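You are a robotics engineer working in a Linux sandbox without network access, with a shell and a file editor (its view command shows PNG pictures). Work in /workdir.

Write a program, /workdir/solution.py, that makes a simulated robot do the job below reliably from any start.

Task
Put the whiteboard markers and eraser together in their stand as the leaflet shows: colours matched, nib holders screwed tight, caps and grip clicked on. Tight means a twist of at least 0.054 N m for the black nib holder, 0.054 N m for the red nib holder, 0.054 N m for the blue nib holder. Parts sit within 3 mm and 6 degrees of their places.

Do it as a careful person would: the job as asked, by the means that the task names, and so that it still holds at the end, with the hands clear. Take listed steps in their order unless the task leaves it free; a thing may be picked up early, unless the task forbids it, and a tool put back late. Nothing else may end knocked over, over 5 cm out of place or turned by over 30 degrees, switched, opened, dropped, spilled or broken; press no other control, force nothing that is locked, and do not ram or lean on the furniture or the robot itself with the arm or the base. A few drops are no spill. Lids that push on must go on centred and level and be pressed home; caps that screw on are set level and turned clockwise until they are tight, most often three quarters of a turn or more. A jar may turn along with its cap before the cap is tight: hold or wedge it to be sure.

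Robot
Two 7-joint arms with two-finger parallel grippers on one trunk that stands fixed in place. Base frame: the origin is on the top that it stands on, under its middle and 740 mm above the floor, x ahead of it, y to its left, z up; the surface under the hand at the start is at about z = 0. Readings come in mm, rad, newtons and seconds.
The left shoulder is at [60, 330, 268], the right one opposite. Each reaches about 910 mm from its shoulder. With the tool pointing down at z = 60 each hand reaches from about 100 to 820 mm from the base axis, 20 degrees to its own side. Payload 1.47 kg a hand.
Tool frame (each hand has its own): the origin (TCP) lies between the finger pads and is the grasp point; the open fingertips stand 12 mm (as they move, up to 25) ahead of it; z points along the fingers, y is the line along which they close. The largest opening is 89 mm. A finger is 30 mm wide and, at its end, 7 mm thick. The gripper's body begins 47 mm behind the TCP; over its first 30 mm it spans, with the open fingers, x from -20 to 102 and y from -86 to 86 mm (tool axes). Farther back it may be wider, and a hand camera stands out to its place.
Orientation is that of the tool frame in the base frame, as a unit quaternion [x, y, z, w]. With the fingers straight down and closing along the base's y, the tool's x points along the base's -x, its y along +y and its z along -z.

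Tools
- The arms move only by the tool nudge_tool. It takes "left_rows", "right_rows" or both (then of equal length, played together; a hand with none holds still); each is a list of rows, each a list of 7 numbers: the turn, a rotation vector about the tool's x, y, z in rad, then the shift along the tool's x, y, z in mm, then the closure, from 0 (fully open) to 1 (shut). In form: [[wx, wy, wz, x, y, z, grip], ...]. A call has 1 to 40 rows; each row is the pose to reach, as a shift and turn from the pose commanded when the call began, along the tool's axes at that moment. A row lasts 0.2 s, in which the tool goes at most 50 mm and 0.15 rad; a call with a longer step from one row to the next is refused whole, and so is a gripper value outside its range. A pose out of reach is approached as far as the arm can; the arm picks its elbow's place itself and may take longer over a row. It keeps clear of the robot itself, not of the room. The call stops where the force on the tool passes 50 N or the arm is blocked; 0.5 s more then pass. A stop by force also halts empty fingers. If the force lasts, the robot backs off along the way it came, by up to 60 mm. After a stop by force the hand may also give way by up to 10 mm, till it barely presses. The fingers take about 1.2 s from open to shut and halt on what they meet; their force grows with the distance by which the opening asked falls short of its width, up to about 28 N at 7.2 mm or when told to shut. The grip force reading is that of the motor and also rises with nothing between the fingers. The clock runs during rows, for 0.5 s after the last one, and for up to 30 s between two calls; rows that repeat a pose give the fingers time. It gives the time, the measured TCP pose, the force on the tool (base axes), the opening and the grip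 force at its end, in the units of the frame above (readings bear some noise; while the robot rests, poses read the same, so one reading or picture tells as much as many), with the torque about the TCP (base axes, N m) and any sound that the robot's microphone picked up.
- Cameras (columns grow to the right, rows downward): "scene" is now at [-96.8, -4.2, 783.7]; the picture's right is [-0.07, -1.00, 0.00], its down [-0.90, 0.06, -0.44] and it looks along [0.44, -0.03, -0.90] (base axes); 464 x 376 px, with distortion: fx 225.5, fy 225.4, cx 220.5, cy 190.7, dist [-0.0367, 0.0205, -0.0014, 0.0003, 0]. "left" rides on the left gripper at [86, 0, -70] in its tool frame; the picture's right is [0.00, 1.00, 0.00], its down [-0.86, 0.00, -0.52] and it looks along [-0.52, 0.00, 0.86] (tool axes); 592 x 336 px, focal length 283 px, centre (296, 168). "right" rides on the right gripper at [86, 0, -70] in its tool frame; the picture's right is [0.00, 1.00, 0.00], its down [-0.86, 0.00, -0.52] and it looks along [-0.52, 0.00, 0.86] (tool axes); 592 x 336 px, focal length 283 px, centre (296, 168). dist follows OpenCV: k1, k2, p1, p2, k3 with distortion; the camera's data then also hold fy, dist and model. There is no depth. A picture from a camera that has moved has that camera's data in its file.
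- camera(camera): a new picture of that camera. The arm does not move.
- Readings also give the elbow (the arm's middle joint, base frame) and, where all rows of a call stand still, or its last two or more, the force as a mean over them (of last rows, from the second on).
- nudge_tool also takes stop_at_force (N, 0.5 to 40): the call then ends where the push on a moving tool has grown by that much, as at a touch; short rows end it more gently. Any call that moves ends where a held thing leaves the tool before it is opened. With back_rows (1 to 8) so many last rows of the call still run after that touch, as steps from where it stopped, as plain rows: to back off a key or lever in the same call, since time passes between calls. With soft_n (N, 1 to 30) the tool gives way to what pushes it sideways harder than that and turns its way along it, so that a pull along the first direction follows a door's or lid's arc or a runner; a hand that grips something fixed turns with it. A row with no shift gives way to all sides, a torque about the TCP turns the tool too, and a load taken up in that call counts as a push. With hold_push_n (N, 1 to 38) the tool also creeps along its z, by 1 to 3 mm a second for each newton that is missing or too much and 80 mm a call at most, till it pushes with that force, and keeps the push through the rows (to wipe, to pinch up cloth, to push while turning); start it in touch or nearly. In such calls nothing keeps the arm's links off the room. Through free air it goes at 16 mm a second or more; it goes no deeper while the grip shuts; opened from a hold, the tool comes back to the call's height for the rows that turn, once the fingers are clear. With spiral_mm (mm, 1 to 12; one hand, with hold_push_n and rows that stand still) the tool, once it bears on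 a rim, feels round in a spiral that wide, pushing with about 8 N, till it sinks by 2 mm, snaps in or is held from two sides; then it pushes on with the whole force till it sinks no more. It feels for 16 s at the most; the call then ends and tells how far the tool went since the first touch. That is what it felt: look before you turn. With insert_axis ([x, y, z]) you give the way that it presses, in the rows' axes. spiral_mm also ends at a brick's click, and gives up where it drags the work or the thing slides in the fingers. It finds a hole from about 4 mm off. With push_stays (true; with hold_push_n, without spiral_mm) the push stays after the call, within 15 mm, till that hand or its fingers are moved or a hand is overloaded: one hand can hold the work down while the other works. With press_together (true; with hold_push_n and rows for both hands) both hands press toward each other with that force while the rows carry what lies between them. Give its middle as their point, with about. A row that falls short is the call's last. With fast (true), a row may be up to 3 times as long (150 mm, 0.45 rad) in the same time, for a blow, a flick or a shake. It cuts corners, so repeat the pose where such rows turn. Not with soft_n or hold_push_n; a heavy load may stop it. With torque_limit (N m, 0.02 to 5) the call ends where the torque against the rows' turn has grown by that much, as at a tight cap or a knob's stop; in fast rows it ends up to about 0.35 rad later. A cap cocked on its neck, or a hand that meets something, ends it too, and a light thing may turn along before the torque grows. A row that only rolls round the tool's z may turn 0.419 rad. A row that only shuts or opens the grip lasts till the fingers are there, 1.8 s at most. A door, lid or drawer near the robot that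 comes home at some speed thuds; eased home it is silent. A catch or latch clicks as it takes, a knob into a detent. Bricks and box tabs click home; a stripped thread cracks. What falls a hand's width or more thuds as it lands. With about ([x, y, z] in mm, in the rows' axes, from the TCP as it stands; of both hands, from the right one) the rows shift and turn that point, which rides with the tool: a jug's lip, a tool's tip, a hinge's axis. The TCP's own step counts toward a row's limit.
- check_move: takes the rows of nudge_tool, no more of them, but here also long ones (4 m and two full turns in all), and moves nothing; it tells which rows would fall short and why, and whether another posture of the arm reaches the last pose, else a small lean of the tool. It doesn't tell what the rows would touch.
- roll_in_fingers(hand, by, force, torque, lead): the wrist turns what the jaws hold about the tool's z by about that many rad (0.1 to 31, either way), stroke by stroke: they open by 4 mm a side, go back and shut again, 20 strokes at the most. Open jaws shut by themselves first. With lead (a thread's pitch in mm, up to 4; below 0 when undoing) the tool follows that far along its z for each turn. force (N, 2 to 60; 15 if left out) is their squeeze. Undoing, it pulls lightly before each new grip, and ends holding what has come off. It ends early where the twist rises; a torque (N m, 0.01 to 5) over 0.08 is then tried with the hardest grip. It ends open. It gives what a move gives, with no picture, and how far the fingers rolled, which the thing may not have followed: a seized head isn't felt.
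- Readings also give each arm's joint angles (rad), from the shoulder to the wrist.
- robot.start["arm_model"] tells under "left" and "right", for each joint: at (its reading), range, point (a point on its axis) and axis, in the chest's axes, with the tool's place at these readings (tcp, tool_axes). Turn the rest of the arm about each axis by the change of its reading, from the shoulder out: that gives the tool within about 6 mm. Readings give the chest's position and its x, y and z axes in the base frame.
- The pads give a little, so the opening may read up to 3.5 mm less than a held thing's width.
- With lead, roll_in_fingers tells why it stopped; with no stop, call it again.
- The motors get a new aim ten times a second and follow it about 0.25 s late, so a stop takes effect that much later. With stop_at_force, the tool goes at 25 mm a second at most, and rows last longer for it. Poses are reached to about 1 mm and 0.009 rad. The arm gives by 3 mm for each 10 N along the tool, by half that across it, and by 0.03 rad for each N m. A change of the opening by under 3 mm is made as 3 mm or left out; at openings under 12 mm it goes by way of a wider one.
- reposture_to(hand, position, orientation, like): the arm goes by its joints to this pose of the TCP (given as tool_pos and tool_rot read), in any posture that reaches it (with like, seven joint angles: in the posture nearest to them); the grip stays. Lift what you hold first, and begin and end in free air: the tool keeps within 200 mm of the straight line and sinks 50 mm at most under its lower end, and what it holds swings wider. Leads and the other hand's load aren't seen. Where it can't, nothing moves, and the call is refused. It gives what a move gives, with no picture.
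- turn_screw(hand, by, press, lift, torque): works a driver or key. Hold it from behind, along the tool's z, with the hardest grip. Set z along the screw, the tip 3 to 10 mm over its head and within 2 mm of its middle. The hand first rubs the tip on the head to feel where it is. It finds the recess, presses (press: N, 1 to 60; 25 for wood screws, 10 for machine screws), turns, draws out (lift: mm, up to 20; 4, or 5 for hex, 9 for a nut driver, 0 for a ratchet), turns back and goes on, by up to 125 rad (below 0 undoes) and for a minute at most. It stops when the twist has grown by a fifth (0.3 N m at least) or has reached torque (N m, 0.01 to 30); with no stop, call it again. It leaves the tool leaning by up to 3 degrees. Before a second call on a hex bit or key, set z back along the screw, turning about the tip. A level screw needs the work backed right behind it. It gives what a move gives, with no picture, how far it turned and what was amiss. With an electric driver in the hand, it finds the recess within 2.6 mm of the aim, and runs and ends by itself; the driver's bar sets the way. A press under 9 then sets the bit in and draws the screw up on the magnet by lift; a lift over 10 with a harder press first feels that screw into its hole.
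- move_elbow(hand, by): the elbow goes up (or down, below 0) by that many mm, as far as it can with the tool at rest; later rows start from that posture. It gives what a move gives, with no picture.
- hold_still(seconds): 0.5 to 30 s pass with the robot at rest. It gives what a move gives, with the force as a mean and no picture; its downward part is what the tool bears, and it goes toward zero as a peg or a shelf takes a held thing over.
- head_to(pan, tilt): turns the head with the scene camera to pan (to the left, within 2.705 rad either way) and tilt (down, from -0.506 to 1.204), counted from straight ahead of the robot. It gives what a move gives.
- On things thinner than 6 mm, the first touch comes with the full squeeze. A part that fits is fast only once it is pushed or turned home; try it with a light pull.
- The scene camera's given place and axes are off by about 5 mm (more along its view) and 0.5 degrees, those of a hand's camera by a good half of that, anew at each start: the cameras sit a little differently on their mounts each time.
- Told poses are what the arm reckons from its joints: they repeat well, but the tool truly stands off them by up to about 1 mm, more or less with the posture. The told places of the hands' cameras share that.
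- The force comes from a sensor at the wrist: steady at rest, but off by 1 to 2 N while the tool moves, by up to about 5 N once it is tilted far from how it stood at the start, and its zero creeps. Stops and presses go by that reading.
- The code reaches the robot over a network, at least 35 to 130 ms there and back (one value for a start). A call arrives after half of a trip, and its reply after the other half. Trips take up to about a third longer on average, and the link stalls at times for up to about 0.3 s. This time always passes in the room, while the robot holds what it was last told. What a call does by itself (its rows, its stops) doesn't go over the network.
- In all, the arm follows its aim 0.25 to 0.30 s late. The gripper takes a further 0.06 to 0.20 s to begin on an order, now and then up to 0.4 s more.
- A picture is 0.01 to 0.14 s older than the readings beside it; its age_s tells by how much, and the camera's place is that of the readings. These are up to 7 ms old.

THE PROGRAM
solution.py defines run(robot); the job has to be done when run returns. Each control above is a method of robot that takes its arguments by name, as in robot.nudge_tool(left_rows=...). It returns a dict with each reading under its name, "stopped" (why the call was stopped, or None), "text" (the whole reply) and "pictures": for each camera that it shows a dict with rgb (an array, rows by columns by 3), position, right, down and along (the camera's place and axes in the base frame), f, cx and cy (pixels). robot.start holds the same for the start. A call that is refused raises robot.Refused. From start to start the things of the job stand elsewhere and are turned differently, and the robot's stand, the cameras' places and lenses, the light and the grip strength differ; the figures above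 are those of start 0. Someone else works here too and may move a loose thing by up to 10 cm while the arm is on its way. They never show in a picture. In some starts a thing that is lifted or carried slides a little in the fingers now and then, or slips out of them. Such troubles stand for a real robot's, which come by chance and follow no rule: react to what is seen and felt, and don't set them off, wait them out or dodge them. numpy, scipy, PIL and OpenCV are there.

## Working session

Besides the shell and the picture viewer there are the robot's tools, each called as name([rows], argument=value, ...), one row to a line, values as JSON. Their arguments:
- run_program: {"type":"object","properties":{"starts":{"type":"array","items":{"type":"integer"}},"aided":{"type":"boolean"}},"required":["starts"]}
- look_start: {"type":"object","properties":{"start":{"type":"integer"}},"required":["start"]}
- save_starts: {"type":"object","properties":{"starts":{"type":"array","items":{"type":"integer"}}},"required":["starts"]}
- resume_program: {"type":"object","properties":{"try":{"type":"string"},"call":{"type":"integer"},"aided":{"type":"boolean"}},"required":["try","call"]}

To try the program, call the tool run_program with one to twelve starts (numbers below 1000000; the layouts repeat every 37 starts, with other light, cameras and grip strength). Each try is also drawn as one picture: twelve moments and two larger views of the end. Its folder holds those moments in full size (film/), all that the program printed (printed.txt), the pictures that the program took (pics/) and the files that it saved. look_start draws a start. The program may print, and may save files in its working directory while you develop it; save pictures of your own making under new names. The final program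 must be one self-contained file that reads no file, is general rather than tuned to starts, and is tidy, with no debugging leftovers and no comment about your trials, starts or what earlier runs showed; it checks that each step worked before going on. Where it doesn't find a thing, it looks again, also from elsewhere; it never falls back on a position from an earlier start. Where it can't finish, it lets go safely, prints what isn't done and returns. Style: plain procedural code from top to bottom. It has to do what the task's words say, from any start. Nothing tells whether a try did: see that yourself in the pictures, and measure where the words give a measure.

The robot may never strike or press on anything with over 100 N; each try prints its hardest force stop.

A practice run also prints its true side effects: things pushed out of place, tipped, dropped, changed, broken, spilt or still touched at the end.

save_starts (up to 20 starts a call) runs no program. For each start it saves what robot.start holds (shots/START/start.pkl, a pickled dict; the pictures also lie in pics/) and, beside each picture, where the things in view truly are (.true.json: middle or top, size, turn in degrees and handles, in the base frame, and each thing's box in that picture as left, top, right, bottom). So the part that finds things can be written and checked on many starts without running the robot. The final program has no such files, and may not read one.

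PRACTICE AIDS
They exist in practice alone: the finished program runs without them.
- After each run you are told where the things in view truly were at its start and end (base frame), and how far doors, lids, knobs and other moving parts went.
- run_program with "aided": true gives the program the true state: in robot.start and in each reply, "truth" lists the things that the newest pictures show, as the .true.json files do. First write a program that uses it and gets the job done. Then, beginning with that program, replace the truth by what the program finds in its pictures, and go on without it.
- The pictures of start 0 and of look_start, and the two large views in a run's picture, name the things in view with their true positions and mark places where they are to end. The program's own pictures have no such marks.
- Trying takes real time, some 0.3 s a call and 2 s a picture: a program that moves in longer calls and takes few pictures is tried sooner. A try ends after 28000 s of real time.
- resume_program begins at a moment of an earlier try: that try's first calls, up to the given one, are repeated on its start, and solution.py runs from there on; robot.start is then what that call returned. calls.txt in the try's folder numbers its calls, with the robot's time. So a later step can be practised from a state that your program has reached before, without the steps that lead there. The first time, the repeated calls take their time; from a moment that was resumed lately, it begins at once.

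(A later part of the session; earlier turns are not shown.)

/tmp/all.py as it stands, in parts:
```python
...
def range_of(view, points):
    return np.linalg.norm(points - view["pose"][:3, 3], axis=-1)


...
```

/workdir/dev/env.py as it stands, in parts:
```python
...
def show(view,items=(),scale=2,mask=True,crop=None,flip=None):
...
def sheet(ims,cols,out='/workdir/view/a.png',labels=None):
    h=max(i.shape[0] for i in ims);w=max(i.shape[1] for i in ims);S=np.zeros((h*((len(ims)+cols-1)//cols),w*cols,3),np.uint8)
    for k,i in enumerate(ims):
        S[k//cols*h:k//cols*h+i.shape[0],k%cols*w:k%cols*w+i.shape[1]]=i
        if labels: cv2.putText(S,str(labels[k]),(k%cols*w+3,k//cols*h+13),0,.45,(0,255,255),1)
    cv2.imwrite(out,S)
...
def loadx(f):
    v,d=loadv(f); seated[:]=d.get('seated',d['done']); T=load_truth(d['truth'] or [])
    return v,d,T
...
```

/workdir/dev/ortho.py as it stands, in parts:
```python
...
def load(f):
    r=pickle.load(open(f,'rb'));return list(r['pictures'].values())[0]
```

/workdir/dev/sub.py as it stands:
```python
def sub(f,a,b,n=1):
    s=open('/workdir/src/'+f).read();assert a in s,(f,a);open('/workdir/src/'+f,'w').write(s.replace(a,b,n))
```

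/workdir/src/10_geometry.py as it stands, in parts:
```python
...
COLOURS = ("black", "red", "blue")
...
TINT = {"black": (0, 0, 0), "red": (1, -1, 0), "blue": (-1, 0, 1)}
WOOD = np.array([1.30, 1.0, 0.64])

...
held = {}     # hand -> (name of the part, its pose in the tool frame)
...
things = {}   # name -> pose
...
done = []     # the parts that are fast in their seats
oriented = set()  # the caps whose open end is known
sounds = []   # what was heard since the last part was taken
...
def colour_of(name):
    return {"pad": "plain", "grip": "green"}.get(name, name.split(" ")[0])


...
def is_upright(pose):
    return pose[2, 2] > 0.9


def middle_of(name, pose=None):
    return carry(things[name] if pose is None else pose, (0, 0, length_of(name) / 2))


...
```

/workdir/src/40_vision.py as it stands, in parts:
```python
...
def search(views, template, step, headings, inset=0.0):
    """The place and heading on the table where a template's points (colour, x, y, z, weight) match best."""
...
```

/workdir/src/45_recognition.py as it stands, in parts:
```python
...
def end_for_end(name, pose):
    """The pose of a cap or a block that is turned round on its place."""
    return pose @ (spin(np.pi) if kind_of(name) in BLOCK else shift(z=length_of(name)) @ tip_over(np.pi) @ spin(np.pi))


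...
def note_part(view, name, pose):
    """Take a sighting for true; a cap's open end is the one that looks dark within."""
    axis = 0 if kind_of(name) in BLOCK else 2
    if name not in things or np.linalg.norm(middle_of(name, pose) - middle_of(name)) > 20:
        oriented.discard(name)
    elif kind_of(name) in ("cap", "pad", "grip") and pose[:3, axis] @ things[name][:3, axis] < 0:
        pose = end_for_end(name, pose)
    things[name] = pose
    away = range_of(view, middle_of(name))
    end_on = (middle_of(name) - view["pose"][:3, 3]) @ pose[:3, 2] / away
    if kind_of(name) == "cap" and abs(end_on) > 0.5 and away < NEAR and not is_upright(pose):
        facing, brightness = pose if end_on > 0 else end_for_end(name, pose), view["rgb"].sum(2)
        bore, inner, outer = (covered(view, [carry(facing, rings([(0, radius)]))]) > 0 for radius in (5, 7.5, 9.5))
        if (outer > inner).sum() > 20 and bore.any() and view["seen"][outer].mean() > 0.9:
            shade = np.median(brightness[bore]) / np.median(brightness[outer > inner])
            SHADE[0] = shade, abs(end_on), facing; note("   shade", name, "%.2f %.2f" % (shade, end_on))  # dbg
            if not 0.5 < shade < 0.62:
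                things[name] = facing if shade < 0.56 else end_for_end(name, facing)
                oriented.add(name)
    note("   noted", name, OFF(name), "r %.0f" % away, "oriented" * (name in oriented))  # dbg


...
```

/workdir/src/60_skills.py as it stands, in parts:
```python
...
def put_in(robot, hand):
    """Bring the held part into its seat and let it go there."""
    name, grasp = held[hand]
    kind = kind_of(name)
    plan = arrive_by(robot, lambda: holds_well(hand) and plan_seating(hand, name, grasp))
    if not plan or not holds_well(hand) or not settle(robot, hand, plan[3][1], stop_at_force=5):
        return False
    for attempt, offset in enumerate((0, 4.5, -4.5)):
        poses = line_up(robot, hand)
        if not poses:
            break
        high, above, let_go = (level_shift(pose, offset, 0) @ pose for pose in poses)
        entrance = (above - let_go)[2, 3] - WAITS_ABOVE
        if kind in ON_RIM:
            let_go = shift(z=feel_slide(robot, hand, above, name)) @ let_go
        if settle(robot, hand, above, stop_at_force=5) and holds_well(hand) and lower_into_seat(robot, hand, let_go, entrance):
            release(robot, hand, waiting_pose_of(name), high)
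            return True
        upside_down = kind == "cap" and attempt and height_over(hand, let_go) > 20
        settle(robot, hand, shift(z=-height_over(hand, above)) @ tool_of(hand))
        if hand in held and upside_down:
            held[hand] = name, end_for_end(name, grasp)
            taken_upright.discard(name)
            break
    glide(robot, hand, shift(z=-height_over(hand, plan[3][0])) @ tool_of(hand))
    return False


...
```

```bash
cd /workdir; cat dev/sum.sh; cat dev/t_plan.py; cat dev/env.py; ls runs | tail -12
```

```text
#!/bin/bash
# sum.sh run : only the unusual lines of every start of a run
for d in /workdir/runs/$1_start*; do echo "--- $(basename $d) pics $(ls $d/v*.pkl | wc -l) taps $(grep -c ' tap ' $d/log.txt) finds $(grep -c ' find ' $d/log.txt)"
grep -E "calibrate [a-z]* 0\.[0-6]|LOST|SHORT|NOT IN|LAST|moved|touched|returned| lost |gone|refused|not arr|off the way|no way|laid|FINAL|screwed.*False|None \(|\* .*stopped" $d/log.txt | sed 's/np.float64//g; s/  */ /g; s/stopped in row [0-9]* //; s/; the commanded pose is now the measured one//; s/nudge_tool//' | cut -c1-${W:-100} | head -${N:-14}
grep -E " (felt|down|press) " $d/log.txt | sed -E 's/\[ */[/g; s/  */ /g; s/nib holder/nib/; s/(black|red|blue) //' | awk '{ if($2=="felt") printf "f%s%s ", $4, ($3=="True"?"":"!"); else if($2=="down") {gsub(/\]/,"",$7); printf "%s%.0f ", substr($3,1,3), $7} else {gsub(/\]/,"",$6); printf "P%.0f ", $6} } END {print ""}' | cut -c1-400
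done
exec(open('/workdir/dev/env.py').read())
R=pickle.load(open('/workdir/dev/rooms.pkl','rb'))
ORDER=[c+' '+k for k in PROFILE for c in COLOURS]+['pad','grip']
def setup(s):
    st=start(s);things.update(load_truth(layout(s).values()));things.setdefault('leaflet',R[s][0]);room.update(R[s][1])
    if 'rack' not in things:
        b=things['black barrel'];things['rack']=shift(z=-5)@b@shift(0,28)
    racked[:]=ORDER[:6]
    for h in HANDS: now[h+'_joint angles']=rest_postures(h)[0];opening[h]=88
if __name__=='__main__':
  for s in eval(sys.argv[1]):
    setup(s);out=[];t=time.time()
    for n in ORDER:
        if n not in things: things[n]=seat_of(n);continue
        p=plan_pick(n)
        if p:
            if p[0]>3: out.append('%s:%s%.1f/%.1f'%(n,p[1][0],CHOICE[0][0],CHOICE[0][1]+CHOICE[0][2]))
        else:
            p=plan_pick(n,False);c=CHOICE[0]
            if p:
                held[p[1]]=n,inverse(p[3][1])@things.pop(n);t1=time.time();q=plan_laying(p[1]);held.clear()
                out.append('*%s(move %s %.1f %.1f -> %s %.0fs)'%(n,p[1][0],c[0],c[1],q and round(q[0],1),time.time()-t1))
            else: out.append('**%s(NOPICK)'%n)
        things[n]=seat_of(n)
        if kind_of(n)=='nib holder':
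            p=plan_strokes(n)
            if not p or len(p[3])<9: out.append('[NOSCREW %s]'%bool(p))
        if kind_of(n) in('cap','grip'):
            p=plan_press(n)
            if not p or p[3][0][2,2]>-.99: out.append('[NOPRESS %s]'%bool(p))
    print(s,' '.join(out),'%.0fs'%(time.time()-t),flush=True)
import glob,sys
sys.path.insert(0,'/workdir/dev')
_src=''.join(open(f).read() for f in ['/workdir/src/10_geometry.py','/workdir/src/05_debug.py']+sorted(glob.glob('/workdir/src/[2-9]*.py'))+['/workdir/dev/truthlib.py'])
exec(compile(_src.replace('open("log.txt", "w")','sys.stdout'),'all','exec'))
open('/tmp/all.py','w').write(_src)
from layouts import layout
def reset():
    for d in(now,opening,held,things,room,slots,mounting,balance,tints,last_seen,trust): d.clear()
    done.clear();racked.clear();calibration.update(left=.5,right=.5)
def start(s):
    reset();st=pickle.load(open(f'/workdir/shots/{s}/start.pkl','rb'));now.update(st);return st
def show(view,items=(),scale=2,mask=True,crop=None,flip=None):
    im=np.clip(255*(view['rgb'][:,:,::-1]/2.4)**.75,0,255).astype(np.uint8)
    if mask: im[view['seen']<.5]//=2
    im=cv2.resize(im,None,fx=scale,fy=scale,interpolation=cv2.INTER_CUBIC)
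    for shape,pose,col in items:
        for c,pieces in shape:
            p,n=outline(view,pieces,pose,1.5);p=carry(pose,p);p=p[carry(view['to_camera'],p)[:,2]>10]
            for u in ((project(view,p)+.5)*scale-.5).round().astype(int):
                if 0<=u[0]<im.shape[1] and 0<=u[1]<im.shape[0]: im[u[1],u[0]]=col
    if crop is not None:
        u=((project(view,np.array(crop[0],float))+.5)*scale).astype(int);r=crop[1]
        im=cv2.copyMakeBorder(im,2*r,2*r,2*r,2*r,0);u=np.clip(u+2*r,r,np.array(im.shape[1::-1])-r);im=im[u[1]-r:u[1]+r,u[0]-r:u[0]+r]
    return np.ascontiguousarray(im[::-1,::-1]) if view['camera']!='scene' else im
def sheet(ims,cols,out='/workdir/view/a.png',labels=None):
    h=max(i.shape[0] for i in ims);w=max(i.shape[1] for i in ims);S=np.zeros((h*((len(ims)+cols-1)//cols),w*cols,3),np.uint8)
    for k,i in enumerate(ims):
        S[k//cols*h:k//cols*h+i.shape[0],k%cols*w:k%cols*w+i.shape[1]]=i
        if labels: cv2.putText(S,str(labels[k]),(k%cols*w+3,k//cols*h+13),0,.45,(0,255,255),1)
    cv2.imwrite(out,S)
def loadv(f,state=True):
    d=pickle.load(open(f,'rb'));now.update(d['now']);d['picture']['rgb']=cv2.imdecode(d['picture']['rgb'],1)
    if state:
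        for k in('things','held','room','slots','mounting'): globals()[k].clear();globals()[k].update(d[k])
        done[:]=d['done'];racked[:]=d['racked']
    return prepare(d['camera'],d['picture']),d
def yaw(p): return heading_of(p[:3,0])
def rack_of(T):
    a,b=T['blue barrel'][:3,3],T['red barrel'][:3,3]; c=T['blue cartridge'][:3,3]; k=T['black barrel'][:3,3]
    p=(c+k)/2;p[2]=0; return frame(p)@spin(heading_of(b-a))
def default_slots():
    slots.update({c+' '+k:(x,RACK_ROWS[k]) for k,cs in(('barrel',('blue','black','red')),('cartridge',('red','blue','black'))) for c,x in zip(cs,RACK_COLUMNS)})
def files(run): return sorted(glob.glob(f'/workdir/runs/{run}/v*.pkl'))
def loadx(f):
    v,d=loadv(f); seated[:]=d.get('seated',d['done']); T=load_truth(d['truth'] or [])
    return v,d,T
def load_state(f):
    """state from truth, for pictures of oracle runs"""
    v,d,T=loadx(f); s=int(f.split('start')[1].split('/')[0]); L=load_truth(layout(s).values()); default_slots()
    if 'stand' in T: things['stand']=T['stand']
    things.setdefault('stand',L['stand']); things['rack']=rack_of(L); H=[h[0] for h in held.values()]
    for n in T:
        if n not in seated+racked+H and n!='leaflet' and (kind_of(n) in PROFILE and T[n][2,3]>7 and is_upright(T[n]) or n in('pad','grip') and T[n][2,3]>20): seated.append(n); things[n]=T[n]
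    for n in racked: things[n]=L[n]
    TRUTH[0]=d['truth']
    if '/01' in f or '/02' in f and int(f.split('runs/')[1][:3])<25:
        h=v['camera']
        if h in mounting: mounting[h]=mounting[h]@shift(z=-2.1); v=prepare(h,d['picture'])
    return v,d,T,L
039_start122
039_start133
045_start100
045_start101
045_start110
045_start260
045_start300
045_start301
045_start302
045_start303
045_start304
045_start305
```

```bash
cd /workdir; N=22 W=120 dev/sum.sh 045
```

```text
--- 045_start100 pics 63 taps 46 finds 12
 98.6 *  (right hand): it sank and bears again, or is held from two sides []
 136.5 *  (right hand): it sank and bears again, or is held from two sides []
 172.9 *  (right hand): it sank and bears again, or is held from two sides []
 945.6 plan blue cap None (0.0, (0.27), (0.57))
 972.2 laid blue cap [ 217.66 -126.52 10.5 ]
1176.9 FINAL ('', 12)
bar28 bar-0 bar28 bar0 bar27 bar-1 car-1 car-0 car-1 f-0.5 nib2 nib0 f-0.2 nib4 nib2 f0.2 nib2 nib0 cap-0 P1 cap16 cap-1 P1 cap-2 P1 f0.0 pad4 pad0 f-0.1 gri2 gri-0 P1 
--- 045_start101 pics 70 taps 20 finds 8
 72.3 *  (right hand): it sank and bears again, or is held from two sides []
 400.8 plan red nib holder None (0.2, (0.39), (0.81))
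 432.2 laid red nib holder [379.4 251.24 14.79]
 762.6 moved black cap [ 270.16 -125.44 10.5 ] [ 262.83 -160.49 10.5 ]
 783.6 moved black cap [ 262.83 -160.49 10.5 ] [ 270.63 -127.12 10.5 ]
 805.8 moved black cap [ 270.63 -127.12 10.5 ] [ 262.53 -160.36 10.5 ]
 827.1 moved black cap [ 262.53 -160.36 10.5 ] [ 270.73 -127.72 10.5 ]
 848.7 moved black cap [ 270.73 -127.72 10.5 ] [ 262.48 -160.05 10.5 ]
 872.3 moved black cap [ 262.48 -160.05 10.5 ] [ 270.93 -126.88 10.5 ]
 896.7 moved black cap [ 270.93 -126.88 10.5 ] [ 262.69 -160.55 10.5 ]
 918.7 moved black cap [ 262.69 -160.55 10.5 ] [ 270.85 -127.52 10.5 ]
 992.1 off the way right None [-0.3 0.01 0.62 1.6 0.02 1.48 1.49] [ 0.34 0.01 -0.03 1.59 0.03 1.48 1.48]
1063.9 moved black cap [ 270.85 -127.52 10.5 ] [ 262.62 -160.39 10.5 ]
1088.0 moved black cap [ 262.62 -160.39 10.5 ] [ 270.59 -127.58 10.5 ]
1110.3 moved black cap [ 270.59 -127.58 10.5 ] [ 262.61 -160.34 10.5 ]
1132.4 moved black cap [ 262.61 -160.34 10.5 ] [ 270.62 -127.39 10.5 ]
1154.9 moved black cap [ 270.62 -127.39 10.5 ] [ 262.28 -160.53 10.5 ]
1177.4 moved black cap [ 262.28 -160.53 10.5 ] [ 270.9 -126.85 10.5 ]
1199.3 moved black cap [ 270.9 -126.85 10.5 ] [ 262.6 -160.3 10.5]
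1220.1 moved black cap [ 262.6 -160.3 10.5] [ 270.89 -127.34 10.5 ]
1232.6 *  (right hand): the held thing left the tool []
1232.6 LOST pad [ 466.2 -100. 96.4]
bar24 bar0 bar0 bar10 car0 car-0 car0 f0.5 nib2 nib-0 f-0.4 nib1 f1.7 nib-0 cap-2 P1 cap-1 P1 f-0.9 pad-0 f-0.8 gri-0 P0 
--- 045_start110 pics 59 taps 23 finds 7
 66.7 *  (right hand): it sank and bears again, or is held from two sides []
 101.2 *  (right hand): it sank and bears again, or is held from two sides []
 149.7 *  (left hand): it sank and bears again, or is held from two sides []
 436.1 laid red nib holder [384.89 -90.68 14.79]
1068.4 FINAL ('', 12)
bar24 bar-0 bar27 bar0 bar26 bar-0 car-0 car0 car0 f-0.2 nib-0 f0.5 nib2 nib0 f1.4 nib-0 cap3 P-0 cap-0 P0 cap-2 P0 f0.4 pad0 f-0.1 gri-0 P1 
--- 045_start260 pics 80 taps 84 finds 8
 0.0 calibrate left 0.42 [ 2.9 -1.82 1.41]
 60.6 moved black barrel [ 187.93 -461.86 5. ] [ 186.87 -516.85 5. ]
 92.3 *  (right hand): it sank and bears again, or is held from two sides []
 132.8 *  (right hand): it sank and bears again, or is held from two sides []
 174.2 *  (right hand): it sank and bears again, or is held from two sides []
 292.9 plan black nib holder None (0.75, (0.33), (0.55))
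 338.8 laid black nib holder [ 306.38 -146.31 14.79]
 400.2 no way right [-1.62 0.1 0.02 1.55 -0. 1.35 -0.11] [ 0. -0.25 0. 1.55 0. 1.7 -0.11]
 400.2 no way right [-1.62 0.1 0.02 1.55 -0. 1.35 -0.11] [ 0. -0.7 0. 1.7 0. 2. -0.11]
 400.2 no way right [-1.62 0.1 0.02 1.55 -0. 1.35 -0.11] [-0.4 -0.25 0. 1.55 0. 1.7 -0.11]
 651.8 plan red nib holder None (0.0, (0.45), (0.74))
 681.6 laid red nib holder [ 330.11 -111.31 14.79]
1142.2 plan red cap None (0.2, (0.63), (0.81))
1171.3 laid red cap [324.86 127.33 10.5 ]
1203.2 no way right [-2.01 0.1 -0.09 1.55 0.01 1.36 -1.86] [ 0.4 -0.25 0. 1.55 0. 1.7 -1.86]
1203.2 no way right [-2.01 0.1 -0.09 1.55 0.01 1.36 -1.86] [ 0.8 -0.25 0. 1.55 0. 1.7 -1.86]
1203.2 no way right [-2.01 0.1 -0.09 1.55 0.01 1.36 -1.86] [ 0. -0.25 0. 1.55 0. 1.7 -1.86]
1233.3 refused reposture_to it found no way there; nothing moved
1233.3 off the way left None [ 0.55 0.45 0.46 1.84 1.3 2.43 -0.5 ] [ 0.06 0.3 0.2 1.46 0.35 2.17 -0.36]
1266.3 no way right [ 0.39 -0.25 0.01 1.55 0. 1.7 -1.86] [-1.6 0.1 0. 1.55 0. 1.35 -1.86]
1266.3 no way right [ 0.39 -0.25 0.01 1.55 0. 1.7 -1.86] [-1.6 -0.25 0. 1.55 0. 1.7 -1.86]
1266.3 no way right [ 0.39 -0.25 0.01 1.55 0. 1.7 -1.86] [-2.1 0.1 0. 1.55 0. 1.35 -1.86]
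bar28 bar1 bar23 bar-1 bar28 bar1 car66 car-0 car-0 car0 f2.8 nib-0 f1.5 nib-1 f1.6 nib-0 cap3 P1 cap-1 P1 cap2 P1 f0.2 pad3 pad0 f0.2 gri2 f0.1 gri3 f0.3 gri2 gri-0 P1 
--- 045_start300 pics 59 taps 35 finds 9
 83.9 *  (left hand): it sank and bears again, or is held from two sides []
 115.3 *  (left hand): it sank and bears again, or is held from two sides []
 149.7 *  (left hand): it sank and bears again, or is held from two sides []
 288.9 refused reposture_to it found no way there; nothing moved
 288.9 off the way right None [ 0.3 -0.16 -0.02 2.53 1.71 0.43 -1.01] [ 0.5 -0.75 -0.7 2.96 2.3 -0.27 0.32]
 288.9 refused reposture_to it found no way there; nothing moved
 288.9 off the way right None [ 0.37 -0.35 -0.25 2.67 1.91 0.2 -0.57] [ 0.5 -0.75 -0.7 2.96 2.3 -0.27 0.32]
1006.3 FINAL ('', 12)
bar27 bar-0 bar27 bar-0 bar28 bar-0 car-1 car71 car-0 car0 f1.2 nib0 f1.9 nib2 nib0 f0.6 nib-0 cap-1 P1 cap1 P1 cap0 P1 f-0.5 pad4 pad0 f-0.6 gri-0 P1 
--- 045_start301 pics 56 taps 18 finds 4
 548.5 laid blue nib holder [442.99 -31.04 14.79]
 774.2 refused reposture_to it found no way there; nothing moved
 774.2 off the way right None [-0.68 0.53 1.62 2.25 0.25 1.49 -2.2 ] [-0.53 0.31 0.93 2.31 0.3 1.36 -0.87]
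1015.4 FINAL ('', 11)
bar0 bar-0 bar-0 car-0 car-1 car-0 f0.9 nib-0 f-0.7 nib-0 f-0.9 nib-0 cap-2 P1 cap-3 P1 cap-2 P1 f-0.1 pad0 f-0.4 gri-0 P1 
--- 045_start302 pics 59 taps 25 finds 8
 85.2 *  (right hand): it sank and bears again, or is held from two sides []
 115.6 *  (right hand): it sank and bears again, or is held from two sides []
 154.3 *  (right hand): it sank and bears again, or is held from two sides []
 267.0 plan black nib holder None (0.0, (0.47), (0.52))
 296.0 laid black nib holder [299.31 45.14 14.79]
1077.4 off the way right None [-0.97 0.01 0.6 1.54 -0.26 0.34 -1.45] [-0.32 0. -0.05 1.55 -0.24 0.34 -1.46]
1083.3 FINAL ('', 12)
bar24 bar0 bar24 bar0 bar27 bar0 car-1 car70 car0 car0 f1.6 nib0 f4.0 nib1 f0.4 nib-1 cap-1 P1 cap-1 P1 cap2 P1 f3.8 pad5 pad-0 f0.2 gri-0 P1 
--- 045_start303 pics 59 taps 42 finds 6
 88.6 *  (right hand): it sank and bears again, or is held from two sides []
 125.2 *  (right hand): it sank and bears again, or is held from two sides []
 158.3 touched blue barrel [-0.73 -0.05 1.33] [-0.3 0.1 0.9]
 179.4 *  (left hand): it sank and bears again, or is held from two sides []
 514.8 plan red nib holder None (0.0, (0.75), (0.69))
 545.9 laid red nib holder [454.41 65.62 14.79]
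1127.3 FINAL ('', 11)
bar27 bar-1 bar28 bar-0 bar29 bar3 car66 car-0 car0 car1 f0.8 nib0 f0.8 nib2 nib-0 f1.4 nib0 cap1 P1 cap-0 P1 cap-1 P1 f-0.1 pad1 f1.1 gri2 gri-0 P1 
--- 045_start304 pics 50 taps 35 finds 13
 151.3 *  (right hand): it sank and bears again, or is held from two sides []
 155.3 plan blue barrel None (0.0, (0.31), (0.17))
 174.5 refused reposture_to it found no way there; nothing moved
 174.5 off the way left None [-0.69 -0.71 0.27 2.9 0.17 1.55 -0.07] [-1.34 -0.44 0.1 2.45 0.11 1.48 -0.06]
 176.4 refused reposture_to it found no way there; nothing moved
 176.4 off the way left None [-0.69 -0.71 0.27 2.9 0.17 1.55 -0.07] [-1.03 -0.57 0.2 2.67 0.14 1.51 -0.07]
 177.5 refused reposture_to it found no way there; nothing moved
 177.5 off the way left None [-0.69 -0.71 0.27 2.9 0.17 1.55 -0.07] [-0.85 -0.64 0.22 2.79 0.15 1.52 -0.07]
 177.5 refused reposture_to it found no way there; nothing moved
 177.5 off the way left None [-0.69 -0.71 0.27 2.9 0.17 1.55 -0.07] [-0.85 -0.64 0.22 2.79 0.15 1.52 -0.07]
 177.5 not arrived left [-0.69 -0.71 0.27 2.9 0.17 1.55 -0.07] [-0.85 -0.64 0.22 2.79 0.15 1.52 -0.07]
 177.5 plan blue barrel None (1.5, (1.16), (1.16))
 177.5 refused reposture_to it found no way there; nothing moved
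 177.5 off the way left None [-0.31 -0.69 -0.12 2.9 0. 1.52 0.14] [-0.85 -0.64 0.22 2.79 0.15 1.52 -0.07]
 185.5 refused reposture_to it found no way there; nothing moved
 185.5 off the way left None [-0.31 -0.69 -0.12 2.9 0. 1.52 0.14] [-0.56 -0.67 0.04 2.85 0.07 1.52 0.04]
 185.5 refused reposture_to it found no way there; nothing moved
 185.5 off the way left None [-0.31 -0.69 -0.12 2.9 0. 1.52 0.14] [-0.56 -0.67 0.04 2.85 0.07 1.52 0.04]
 186.5 refused reposture_to it found no way there; nothing moved
 186.5 off the way left None [-0.31 -0.69 -0.12 2.9 0. 1.52 0.14] [-0.43 -0.68 -0.05 2.87 0.03 1.52 0.1 ]
 186.5 not arrived left [-0.31 -0.69 -0.12 2.9 0. 1.52 0.14] [-0.43 -0.68 -0.05 2.87 0.03 1.52 0.1 ]
 186.5 plan blue barrel None (1.5, (1.64), (1.64))
bar27 bar-0 bar27 bar1 car-0 car66 car1 f-0.2 nib0 f0.4 nib-0 cap-1 P1 cap-3 P1 f0.5 pad5 pad-0 f-0.1 gri3 gri-0 P1 
--- 045_start305 pics 59 taps 23 finds 7
 136.0 *  (right hand): it sank and bears again, or is held from two sides []
 175.0 *  (right hand): it sank and bears again, or is held from two sides []
 898.2 laid red cap [ 217.44 -194.47 10.5 ]
 914.1 off the way left None [ 0.73 -0. -0.01 2.01 -0.56 1.04 -1.65] [ 0.05 -0.01 0.67 2.02 -0.56 1.04 -1.65]
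1144.9 FINAL ('', 12)
bar-0 bar26 bar-1 bar24 bar-0 car-0 car-1 car0 f-1.0 nib-0 f3.4 nib0 f2.8 nib-0 cap-1 P1 cap2 P1 cap-3 P1 f0.0 pad4 pad-0 f0.7 gri2 gri0 P0 
```

```bash
cd /workdir; grep -h " shade " runs/0[2-4]*_start*/log.txt | awk '{print $3, $5}' | sort | awk '{c[$1]=c[$1]" "$2} END {for(k in c) print k, c[k]}'; grep -n -i "shade\|moved\|cap" runs/045_start101/log.txt | grep -i "black" | head -50 | cut -c1-150; cat src/05_debug.py
```

```text
red  0.19 0.20 0.20 0.23 0.23 0.23 0.23 0.26 0.26 0.27 0.27 0.29 0.30 0.30 0.32 0.32 0.35 0.35 0.36 0.36 0.36 0.37 0.37 0.38 0.38 0.39 0.40 0.40 0.40 0.40 0.40 0.41 0.42 0.42 0.42 0.43 0.43 0.43 0.44 0.44 0.44 0.44 0.45 0.46 0.46 0.46 0.47 0.47 0.48 0.48 0.48 0.50 0.51 0.52 0.54 0.56 0.64 0.65 0.66 0.68 0.69 0.70 0.70 0.70 0.70 0.72 0.72 0.72 0.73 0.73 0.74 0.75 0.75 0.76 0.76 0.76 0.77 0.77 0.78 0.78 0.78 0.78 0.79 0.79 0.80 0.80 0.81 0.81 0.81 0.82 0.83 0.83 0.83 0.83 0.84 0.84 0.85 0.85 0.85 0.86 0.86 0.87 0.87 0.88 0.88 0.89 0.89 0.89 0.89 0.89 0.90 0.90 0.90 0.91 0.91 0.91 0.92 0.92 0.93 0.93 0.93 0.93 0.93 0.93 0.94 0.94 0.94 0.94 0.94 0.94 0.94 0.94 0.94 0.94 0.95 0.95 0.95 0.95 0.95 0.95 0.96 0.96 0.96 0.96 0.96 0.96 0.97 0.97 0.97 0.97 0.97 0.97 0.97 0.97 0.99 0.99 1.00 1.00 1.01 1.11
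black  0.04 0.04 0.05 0.05 0.05 0.06 0.06 0.06 0.07 0.07 0.07 0.08 0.08 0.08 0.08 0.08 0.08 0.08 0.08 0.09 0.09 0.09 0.09 0.09 0.09 0.10 0.10 0.10 0.10 0.11 0.11 0.11 0.11 0.11 0.11 0.12 0.12 0.12 0.12 0.13 0.14 0.14 0.15 0.15 0.15 0.16 0.17 0.17 0.18 0.19 0.19 0.20 0.23 0.24 0.25 0.27 0.29 0.30 0.30 0.37 0.37 0.38 0.39 0.40 0.41 0.41 0.41 0.41 0.44 0.45 0.46 0.47 0.48 0.50 0.54 0.55 0.55 0.56 0.56 0.57 0.60 0.60 0.62 0.62 0.62 0.63 0.63 0.63 0.66 0.66 0.67 0.68 0.68 0.68 0.70 0.70 0.70 0.71 0.71 0.72 0.72 0.73 0.73 0.74 0.74 0.76 0.77 0.77 0.77 0.77 0.77 0.78 0.78 0.78 0.78 0.79 0.79 0.81 0.81 0.82 0.82 0.83 0.84 0.84 0.85 0.85 0.85 0.85 0.85 0.85 0.86 0.86 0.87 0.89 0.89 0.89 0.90 0.90 0.90 0.91 0.91 0.91 0.92 0.92 0.94 0.94 0.94 0.96 0.97 0.98
blue  0.14 0.14 0.15 0.16 0.17 0.17 0.18 0.19 0.19 0.19 0.19 0.20 0.20 0.20 0.20 0.21 0.21 0.21 0.22 0.22 0.22 0.23 0.23 0.24 0.24 0.26 0.26 0.26 0.26 0.26 0.27 0.29 0.29 0.30 0.30 0.30 0.32 0.33 0.33 0.33 0.34 0.34 0.34 0.35 0.35 0.35 0.35 0.36 0.36 0.37 0.37 0.37 0.37 0.38 0.39 0.39 0.39 0.40 0.40 0.40 0.40 0.42 0.42 0.43 0.46 0.46 0.47 0.49 0.49 0.49 0.49 0.50 0.51 0.52 0.54 0.55 0.58 0.59 0.60 0.63 0.65 0.66 0.68 0.73 0.74 0.74 0.79 0.79 0.79 0.79 0.81 0.82 0.82 0.82 0.82 0.82 0.83 0.83 0.84 0.84 0.86 0.86 0.86 0.86 0.86 0.86 0.87 0.87 0.87 0.88 0.89 0.89 0.90 0.90 0.90 0.91 0.91 0.91 0.91 0.92 0.92 0.93 0.93 0.93 0.93 0.93 0.94 0.94 0.94 0.94 0.95 0.95 0.95 0.95 0.95 0.95 0.95 0.95 0.95 0.95 0.96 0.96 0.96 0.96 0.96 0.96 0.96 0.97 0.97 0.97 0.97 0.97 0.97 0.97 0.98 0.98 0.98 0.99 0.99 0.99 0.99 1.00 1.01 1.01 1.02
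26:  33.7    noted black cap ['[-3.3 -1.9 -0.5]'] r 481 
36:  38.3    noted black cap ['[-2.4 -2.3 -0.5]'] r 385 
209: 406.1    shade black cap 0.41 -0.63
210: 406.1    noted black cap ['[-3.1 -0.7 -0.5]'] r 283 oriented
352: 741.6 ===== black cap
353: 741.6 plan black cap left (0.0, np.float64(0.84), np.float64(0.65))
356: 762.6    tracked black cap 0.7922077922077922 0.7777777777777778
357: 762.6    shade black cap 0.10 -0.78
358: 762.6    noted black cap ['[-0.2 -1.2 -0.5]'] r 156 oriented
359: 762.6 moved black cap [ 270.16 -125.44   10.5 ] [ 262.83 -160.49   10.5 ]
360: 762.6 plan black cap right (0.2, np.float64(0.5), np.float64(0.72))
366: 783.6    tracked black cap 0.8533333333333334 0.7978723404255319
367: 783.6    shade black cap 0.41 -0.71
368: 783.6    noted black cap ['[-2.  -2.5 -0.5]'] r 165 oriented
369: 783.6 moved black cap [ 262.83 -160.49   10.5 ] [ 270.63 -127.12   10.5 ]
370: 783.6 plan black cap left (0.0, np.float64(0.84), np.float64(0.68))
373: 805.8    tracked black cap 0.8133333333333334 0.7653061224489796
374: 805.8    shade black cap 0.08 -0.78
375: 805.8    noted black cap ['[-0.5 -1.1 -0.5]'] r 157 oriented
376: 805.8 moved black cap [ 270.63 -127.12   10.5 ] [ 262.53 -160.36   10.5 ]
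377: 805.8 plan black cap right (0.2, np.float64(0.5), np.float64(0.73))
379: 827.1    tracked black cap 0.8289473684210527 0.8085106382978723
380: 827.1    shade black cap 0.37 -0.71
381: 827.1    noted black cap ['[-2.  -3.1 -0.5]'] r 165 oriented
382: 827.1 moved black cap [ 262.53 -160.36   10.5 ] [ 270.73 -127.72   10.5 ]
383: 827.1 plan black cap left (0.0, np.float64(0.84), np.float64(0.69))
386: 848.7    tracked black cap 0.8648648648648649 0.7628865979381443
387: 848.7    shade black cap 0.08 -0.78
388: 848.7    noted black cap ['[-0.6 -0.7 -0.5]'] r 158 oriented
389: 848.7 moved black cap [ 270.73 -127.72   10.5 ] [ 262.48 -160.05   10.5 ]
390: 848.7 plan black cap right (0.2, np.float64(0.5), np.float64(0.73))
395: 872.3    tracked black cap 0.8266666666666667 0.7894736842105263
396: 872.3    shade black cap 0.45 -0.71
397: 872.3    noted black cap ['[-1.7 -2.3 -0.5]'] r 164 oriented
398: 872.3 moved black cap [ 262.48 -160.05   10.5 ] [ 270.93 -126.88   10.5 ]
399: 872.3 plan black cap left (0.0, np.float64(0.84), np.float64(0.69))
402: 896.7    tracked black cap 0.7792207792207793 0.7777777777777778
403: 896.7    shade black cap 0.09 -0.79
404: 896.7    noted black cap ['[-0.4 -1.2 -0.5]'] r 156 oriented
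405: 896.7 moved black cap [ 270.93 -126.88   10.5 ] [ 262.69 -160.55   10.5 ]
406: 896.7 plan black cap right (0.2, np.float64(0.49), np.float64(0.73))
410: 918.7    tracked black cap 0.8552631578947368 0.8085106382978723
411: 918.7    shade black cap 0.38 -0.71
412: 918.7    noted black cap ['[-1.8 -2.9 -0.5]'] r 164 oriented
413: 918.7 moved black cap [ 262.69 -160.55   10.5 ] [ 270.85 -127.52   10.5 ]
470:1055.3 ===== black cap
471:1055.3 plan black cap left (0.0, np.float64(0.84), np.float64(0.75))
474:1063.9    tracked black cap 0.8311688311688312 0.7938144329896907
475:1063.9    shade black cap 0.08 -0.78
476:1063.9    noted black cap ['[-0.5 -1.1 -0.5]'] r 158 oriented
import pickle, time, sys  # dbg
import numpy as np  # dbg
np.set_printoptions(precision=2, suppress=True, linewidth=200)  # dbg
LOG = open("log.txt", "w")  # dbg
def note(*words): print("%6.1f" % now.get("time", 0), *words, file=LOG, flush=True)  # dbg
SHOTS = [0]  # dbg
def keep_picture(camera, picture): SHOTS[0] += 1; note("picture", SHOTS[0], camera); pickle.dump(dict(now={k: v for k, v in now.items() if k not in ("text", "arm_model")}, camera=camera, picture=dict(picture, rgb=cv2.imencode(".png", picture["rgb"])[1]), things=dict(things), held=dict(held), room=dict(room), done=list(done), seated=list(seated), oriented=set(oriented), slots=dict(slots), racked=list(racked), mounting=dict(mounting), truth=TRUTH[0]), open("v%03d.pkl" % SHOTS[0], "wb"))  # dbg
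TRUTH = [None]  # dbg
CHOICE = [None]  # dbg
ROBOT = [None]  # dbg
def TWIST(name): return [(t["name"][-6:], t["yaw"], t["foot_top_z"], t["tilt"]) for t in TRUTH[0] or [] if t["name"] in (name, colour_of(name) + " marker barrel")]  # dbg
def HOLD(hand):  # dbg
    name, grasp = held[hand]; mine = tool_of(hand) @ grasp  # dbg
    for t in [t for t in TRUTH[0] or [] if truth_name(t["name"]) == name]:  # dbg
        off = tool_of(hand)[:3, :3].T @ (np.array(t["centre"]) - middle_of(name, mine)); tilt = t["tilt"] - np.degrees(np.arccos(np.clip(mine[2, 2], -1, 1)))  # dbg
        if np.linalg.norm(off) > 3 or abs(tilt) > 3.5: return "%s %.0f w %.1f" % (off, tilt, width_of(hand))  # dbg
SCORES, SHADE, ON_END = [None], [None], [None]  # dbg
def OFF(name): return [str((middle_of(name) - t["centre"]).round(1)) for t in TRUTH[0] or [] if truth_name(t["name"]) == name] or "?"  # dbg
def FINAL():  # dbg
    T = load_truth(TRUTH[0] or []); things.update({k: T[k] for k in T if k == "stand"})  # dbg
    return " ".join("%s %.1f/%.1f" % (n, np.linalg.norm((T[n] - seat_of(n))[:2, 3]), (T[n] - seat_of(n))[2, 3]) for n in T if n in PARTS and distance(T[n], seat_of(n)) > 2.2), len(T)  # dbg
```

```bash
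cd /workdir; ls dev; cat dev/truthlib.py; cat dev/t_v.py; ls runs | sed 's/_start.*//' | sort | uniq -c | tr '\n' ' '
```

```text
45_oracle.py
build.sh
env.py
exp0.py
exp_bar.py
exp_bar2.py
exp_drop.py
exp_guard.py
exp_nib.py
exp_probe.py
exp_rake.py
flip.py
kin0.py
layouts.py
lg.sh
lib0.py
measure_hold_old.py
ortho.py
ov.py
ov2.py
rooms.pkl
sheet.py
sub.py
sum.sh
t_a.py
t_b.py
t_ba.py
t_bal.py
t_bar.py
t_cal.py
t_cart.py
t_cast.py
t_col.py
t_crop.py
t_drop.py
t_end.py
t_free.py
t_free2.py
t_hold.py
t_holds.py
t_lc.py
t_leaf.py
t_leaf2.py
t_loose.py
t_maps.py
t_one.py
t_plan.py
t_rack.py
t_ref.py
t_replay.py
t_scan.py
t_screw.py
t_shade.py
t_sheet.py
t_short.py
t_stand.py
t_stand2.py
t_start.py
t_taps.py
t_truth.py
t_v.py
t_why.py
tab.py
truthlib.py
def truth_name(n):
    n=n.replace('marker ','').replace('ink ','').replace('felt ','').replace('eraser ','').replace('refill ','')
    return n
def truth_pose(t):
    n=truth_name(t['name']);c=t['centre'];y=np.radians(t['yaw']);k=kind_of(n)
    if k=='leaflet': return n,shift(c[0],c[1])@spin(y+np.pi/2)@shift(-96.5)
    if k in BLOCK or t['tilt']<30: return n,shift(c[0],c[1],t['foot_top_z'][0])@spin(y)
    return n,lying(n,c,y+(np.pi if k=='cap' else 0))
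def load_truth(ts):
    return dict(truth_pose(t) for t in ts)
# t_v.py run ids [scale] [cols] : picture with believed (yellow), truth (green) and refit (magenta) stand, plus believed parts
import sys
exec(open('/workdir/dev/env.py').read())
run=sys.argv[1]; ids=eval(sys.argv[2]); sc=float(sys.argv[3]) if len(sys.argv)>3 else 1; cols=int(sys.argv[4]) if len(sys.argv)>4 else 2
ims=[]
for i in ids:
    v,d,T=loadx(f'/workdir/runs/{run}/v{i:03d}.pkl')
    items=[]
    for n in things:
        if n not in('leaflet',) and not (n=='rack' and not racked): items.append((shape_of(n),things[n],(0,255,255)))
    for h,(n,g) in held.items(): items.append((shape_of(n),tool_of(h)@g,(255,255,0)))
    if 'stand' in things:
        p,s,a,si=match_holder(v,'stand',things['stand']); items.append((shape_of('stand'),p,(255,0,255)))
        if 'stand' in T: print(i,'believed-true',(inverse(T['stand'])@things['stand'])[:2,3],'fit-true',(inverse(T['stand'])@p)[:2,3],'%.2f %.2f %.2f'%(s,a,si))
    ims.append(show(v,items,sc))
sheet(ims,cols,labels=ids)
      1 003       1 004       1 005       1 006       1 007       1 008       1 009       1 010       1 011       1 012       1 013       1 014       1 015       1 016       1 017       1 018       3 019       1 020       1 021       1 022       1 023       1 024       2 025       6 026       1 027       6 028       6 029       8 030       1 031       1 032       8 033       2 034       4 035       8 036       6 037       6 038      10 039      10 045 
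```

```bash
cd /workdir; cat dev/t_shade.py; cat > dev/t_shade2.py <<'EOF'
# shade of both ends against the truth, over all debug runs with recognition
exec(open('/workdir/dev/env.py').read())
import re,os
note=lambda *a:None
rows=[];ims=[];labs=[]
for d in sorted(glob.glob('/workdir/runs/0[234]*_start*')):
    if int(os.path.basename(d)[:3])<29 or not os.path.exists(d+'/log.txt'): continue
    pic=None
    for line in open(d+'/log.txt'):
        m=re.search(r' picture (\d+)',line)
        if m: pic=int(m.group(1))
        m=re.search(r'shade (\w+ cap) ([\d.]+) ([-\d.]+)',line)
        if m:
            name=m.group(1)
            try: v,dd,T=loadx(f'{d}/v{pic:03d}.pkl')
            except Exception as e: continue
            if name not in T or is_upright(T[name]): continue
            pose=T[name]
            end_on=(middle_of(name,pose)-v['pose'][:3,3])@pose[:3,2]/range_of(v,middle_of(name,pose))
            rows.append((name,end_on>0,float(m.group(2)),abs(float(m.group(3))),range_of(v,middle_of(name,pose)),d,pic))
pickle.dump(rows,open('/tmp/shades.pkl','wb'))
for c in COLOURS:
    for o in (True,False):
        r=sorted([x for x in rows if x[0].startswith(c) and x[1]==o],key=lambda x:x[2])
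        r=r[-14:] if o else r[:14]
        print(c,'open' if o else 'closed',len([x for x in rows if x[0].startswith(c) and x[1]==o]),' '.join('%.2f(%.2f,%d)'%x[2:5] for x in r))
EOF
python dev/t_shade2.py
```

```text
exec(open('/workdir/dev/env.py').read())
R=pickle.load(open('/tmp/loose.pkl','rb')); O=[o for r in R for o in r[0] if o['shade'] and o['well']]
O.sort(key=lambda o:o['shade'][0]); ims=[];lab=[]
if len(O)>60: O=[O[i] for i in np.unique(np.linspace(0,len(O)-1,60).astype(int))]
for o in O:
    v,d,T,L=load_state(o['f']); m=middle_of(o['n'],o['p'])
    ims.append(show(v,[([('',[rings([(0,5.5)])])],o['shade'][2],(0,255,0))],o['r']/283*2.3,False,(m,65))); lab.append('%.2f c%.2f r%.0f'%(o['shade'][0],o['shade'][1],o['r']))
sheet(ims,10,labels=lab)
black open 50 0.17(0.75,258) 0.17(0.87,175) 0.18(0.75,250) 0.19(0.75,256) 0.19(0.81,192) 0.20(0.75,257) 0.23(0.76,257) 0.24(0.57,312) 0.27(0.69,226) 0.29(0.69,161) 0.30(0.65,170) 0.62(0.79,178) 0.68(0.78,149) 0.85(0.79,150)
black closed 76 0.37(0.71,162) 0.37(0.71,162) 0.38(0.71,162) 0.39(0.57,321) 0.40(0.81,193) 0.41(0.63,280) 0.41(0.71,162) 0.41(0.71,162) 0.41(0.71,162) 0.44(0.71,161) 0.45(0.71,161) 0.46(0.75,317) 0.47(0.75,316) 0.48(0.62,281)
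red open 45 0.44(0.77,196) 0.45(0.63,168) 0.46(0.76,196) 0.47(0.59,286) 0.48(0.53,265) 0.48(0.53,280) 0.48(0.54,263) 0.50(0.54,263) 0.51(0.62,309) 0.52(0.51,267) 0.56(0.62,169) 0.87(0.78,158) 0.89(0.80,162) 0.94(0.79,159)
red closed 80 0.23(0.81,192) 0.65(0.51,310) 0.66(0.57,323) 0.68(0.67,331) 0.69(0.54,323) 0.70(0.65,257) 0.70(0.55,289) 0.70(0.81,194) 0.72(0.81,189) 0.72(0.75,318) 0.72(0.64,271) 0.73(0.60,260) 0.75(0.82,183) 0.75(0.83,193)
blue open 71 0.47(0.60,216) 0.49(0.81,193) 0.49(0.53,261) 0.49(0.52,245) 0.50(0.53,327) 0.51(0.53,245) 0.54(0.53,245) 0.55(0.62,277) 0.59(0.77,190) 0.60(0.54,278) 0.96(0.79,149) 0.98(0.74,203) 0.99(0.80,160) 1.01(0.76,158)
blue closed 66 0.40(0.61,323) 0.58(0.65,304) 0.63(0.54,317) 0.65(0.51,272) 0.66(0.63,304) 0.68(0.70,277) 0.74(0.72,166) 0.74(0.51,251) 0.79(0.79,157) 0.79(0.52,304) 0.79(0.57,327) 0.79(0.62,175) 0.81(0.55,238) 0.82(0.71,231)
```

```bash
cd /workdir; cat > dev/t_shade3.py <<'EOF'
exec(open('/workdir/dev/env.py').read())
note=lambda *a:None
rows=pickle.load(open('/tmp/shades.pkl','rb'))
sel=[r for r in rows if (r[1] and r[2]>(0.26 if r[0][:3]=='bla' else 0.52)) or (not r[1] and r[2]<(0.5 if r[0][:3]=='bla' else 0.64) and not ('045_start101' in r[5] and r[6]>38))]
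ims=[];lab=[]
for name,o,s,e,rg,d,pic in sel:
    v,dd,T=loadx(f'{d}/v{pic:03d}.pkl'); m=middle_of(name,T[name])
    ims.append(show(v,[],rg/283*2.6,False,(m,70))); lab.append('%s%.2f %s/%d'%('O' if o else 'C',s,d.split('/')[-1].replace('_start',':')[1:],pic))
sheet(ims,8,labels=lab)
EOF
python dev/t_shade3.py
```

```text
(no output)
```

View /workdir/view/a.png

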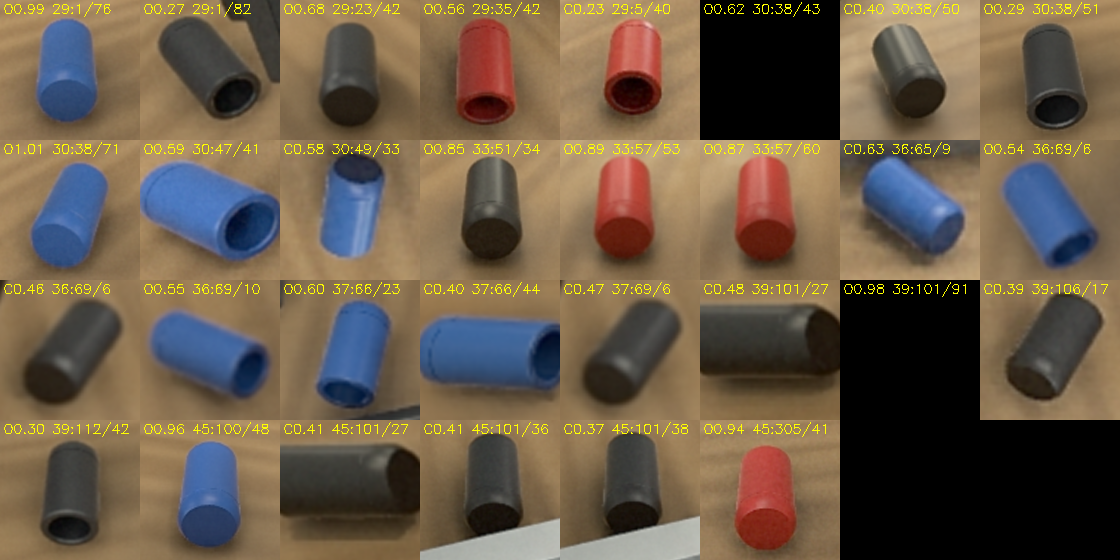

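```bash
cd /workdir; grep -n "oriented" src/*.py dev/env.py | cut -c1-170; python - <<'EOF'
exec(open('/workdir/dev/sub.py').read())
sub('10_geometry.py','oriented = set()  # the caps whose open end is known','oriented = {}  # cap -> how clearly its open end was told from the other')
sub('10_geometry.py','''WOOD = np''','''BORE_SHADE = {"black": 0.335, "red": 0.6, "blue": 0.6}  # an end of a cap whose middle is darker against its rim is open
WOOD = np''')
sub('45_recognition.py','''        oriented.discard(name)
    elif''','''        oriented.pop(name, None)
    elif''')
sub('45_recognition.py','''            shade = np.median(brightness[bore]) / np.median(brightness[outer > inner])
''','''            shade = (np.median(brightness[bore]) + 1e-3) / (np.median(brightness[outer > inner]) + 1e-3)
            openness = np.log(BORE_SHADE[colour_of(name)] / shade)
''')
sub('45_recognition.py','''            if not 0.5 < shade < 0.62:
                things[name] = facing if shade < 0.56 else end_for_end(name, facing)
                oriented.add(name)
''','''            if abs(openness) > max(oriented.get(name, 0), 0.15):
                things[name], oriented[name] = facing if openness > 0 else end_for_end(name, facing), abs(openness)
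''')
sub('30_motion.py','oriented.discard(name)','oriented.pop(name, None)')
sub('60_skills.py','''            held[hand] = name, end_for_end(name, grasp)
''','''            held[hand], oriented[name] = (name, end_for_end(name, grasp)), 0
''')
EOF
grep -n "picture\|plan blue barrel\|refused\|not arr\|rake" runs/045_start304/log.txt | sed -n 1,70p | cut -c1-130
```

```text
src/05_debug.py:7:def keep_picture(camera, picture): SHOTS[0] += 1; note("picture", SHOTS[0], camera); pickle.dump(dict(now={k: v for k, v in now.items() if k not in ("te
src/10_geometry.py:112:oriented = set()  # the caps whose open end is known
src/30_motion.py:19:        oriented.discard(name)
src/45_recognition.py:327:        oriented.discard(name)
src/45_recognition.py:341:                oriented.add(name)
src/45_recognition.py:342:    note("   noted", name, OFF(name), "r %.0f" % away, "oriented" * (name in oriented))  # dbg
src/60_skills.py:81:        if name in oriented or name not in things:
src/70_job.py:42:        if awkward or (kind_of(name) == "cap" and name not in oriented and not moves):
5:  11.6 picture 1 left
10:  15.7 picture 2 left
13:  27.2 picture 3 right
17:  32.9 picture 4 right
23:  37.9 picture 5 left
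26:  47.6 picture 6 right
34:  53.5 picture 7 right
43:  60.2 picture 8 right
48:  69.5 picture 9 right
53:  87.8 picture 10 right
56:  89.5 picture 11 right
66: 116.0 picture 12 right
72: 123.7 picture 13 right
79: 141.8 picture 14 right
89: 155.3 picture 15 right
93: 155.3 plan blue barrel None (0.0, np.float64(0.31), np.float64(0.17))
94: 174.5 refused reposture_to it found no way there; nothing moved
96: 176.4 refused reposture_to it found no way there; nothing moved
98: 177.5 refused reposture_to it found no way there; nothing moved
100: 177.5 refused reposture_to it found no way there; nothing moved
102: 177.5 not arrived left [-0.69 -0.71  0.27  2.9   0.17  1.55 -0.07] [-0.85 -0.64  0.22  2.79  0.15  1.52 -0.07]
103: 177.5 plan blue barrel None (1.5, np.float64(1.16), np.float64(1.16))
104: 177.5 refused reposture_to it found no way there; nothing moved
106: 185.5 refused reposture_to it found no way there; nothing moved
108: 185.5 refused reposture_to it found no way there; nothing moved
110: 186.5 refused reposture_to it found no way there; nothing moved
112: 186.5 not arrived left [-0.31 -0.69 -0.12  2.9   0.    1.52  0.14] [-0.43 -0.68 -0.05  2.87  0.03  1.52  0.1 ]
113: 186.5 plan blue barrel None (1.5, np.float64(1.64), np.float64(1.64))
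114: 194.7 refused reposture_to it found no way there; nothing moved
116: 194.7 refused reposture_to it found no way there; nothing moved
118: 195.9 refused reposture_to it found no way there; nothing moved
120: 196.9 refused reposture_to it found no way there; nothing moved
122: 196.9 not arrived left [ 0.03 -0.76 -0.48  2.9  -0.16  1.54  0.35] [ 0.05 -0.73 -0.38  2.76 -0.04  1.65  0.42]
123: 196.9 plan blue barrel None (1.5, np.float64(2.25), np.float64(2.25))
124: 204.3 refused reposture_to it found no way there; nothing moved
126: 206.3 refused reposture_to it found no way there; nothing moved
128: 207.4 refused reposture_to it found no way there; nothing moved
130: 208.3 refused reposture_to it found no way there; nothing moved
132: 208.3 not arrived left [-1.07 -0.84  0.66  2.88  0.35  1.62 -0.31] [-0.9  -0.81  0.51  2.82  0.39  1.59 -0.27]
133: 208.3 plan blue barrel None (1.5, np.float64(2.94), np.float64(2.94))
134: 218.2 refused reposture_to it found no way there; nothing moved
136: 218.2 refused reposture_to it found no way there; nothing moved
138: 218.2 refused reposture_to it found no way there; nothing moved
140: 219.3 refused reposture_to it found no way there; nothing moved
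142: 219.3 not arrived left [ 0.39 -0.97 -0.84  2.88 -0.36  1.63  0.63] [ 0.4  -0.91 -0.79  2.73 -0.3   1.72  0.58]
143: 219.3 plan blue barrel None (1.5, np.float64(3.64), np.float64(3.64))
144: 232.6 refused reposture_to it found no way there; nothing moved
146: 233.8 refused reposture_to it found no way there; nothing moved
148: 233.8 refused reposture_to it found no way there; nothing moved
150: 234.8 refused reposture_to it found no way there; nothing moved
152: 234.8 not arrived left [ 1.9   0.95 -2.32  2.87  0.44  1.69 -0.45] [ 1.85  0.98 -2.32  2.72  0.44  1.84 -0.47]
153: 234.8 plan blue barrel None (1.5, np.float64(4.59), np.float64(4.59))
154: 243.5 refused reposture_to it found no way there; nothing moved
156: 244.7 refused reposture_to it found no way there; nothing moved
158: 245.7 refused reposture_to it found no way there; nothing moved
160: 246.6 refused reposture_to it found no way there; nothing moved
162: 246.6 not arrived left [ 2.28  0.75 -2.69  2.89  0.25  1.57 -0.17] [ 2.06  0.82 -2.53  2.81  0.32  1.67 -0.3 ]
163: 246.6 plan blue barrel None (1.5, np.float64(5.44), np.float64(5.44))
164: 260.2 refused reposture_to it found no way there; nothing moved
166: 260.2 refused reposture_to it found no way there; nothing moved
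168: 260.2 refused reposture_to it found no way there; nothing moved
170: 262.1 refused reposture_to it found no way there; nothing moved
172: 262.1 not arrived left [ 0.68 -1.34 -1.1   2.84 -0.57  1.83  0.98] [ 0.69 -1.13 -0.95  2.73 -0.38  1.79  0.9 ]
174: 262.1 plan blue barrel None (1.5, np.float64(6.23), np.float64(6.23))
175: 270.6 refused reposture_to it found no way there; nothing moved
177: 271.7 refused reposture_to it found no way there; nothing moved
179: 271.7 refused reposture_to it found no way there; nothing moved
181: 272.8 refused reposture_to it found no way there; nothing moved
183: 272.8 not arrived left [ 0.03 -0.76 -0.48  2.9  -0.16  1.54  0.35] [ 0.04 -0.69 -0.39  2.74 -0.06  1.63  0.38]
184: 272.8 plan blue barrel None (1.5, np.float64(6.88), np.float64(6.88))
```

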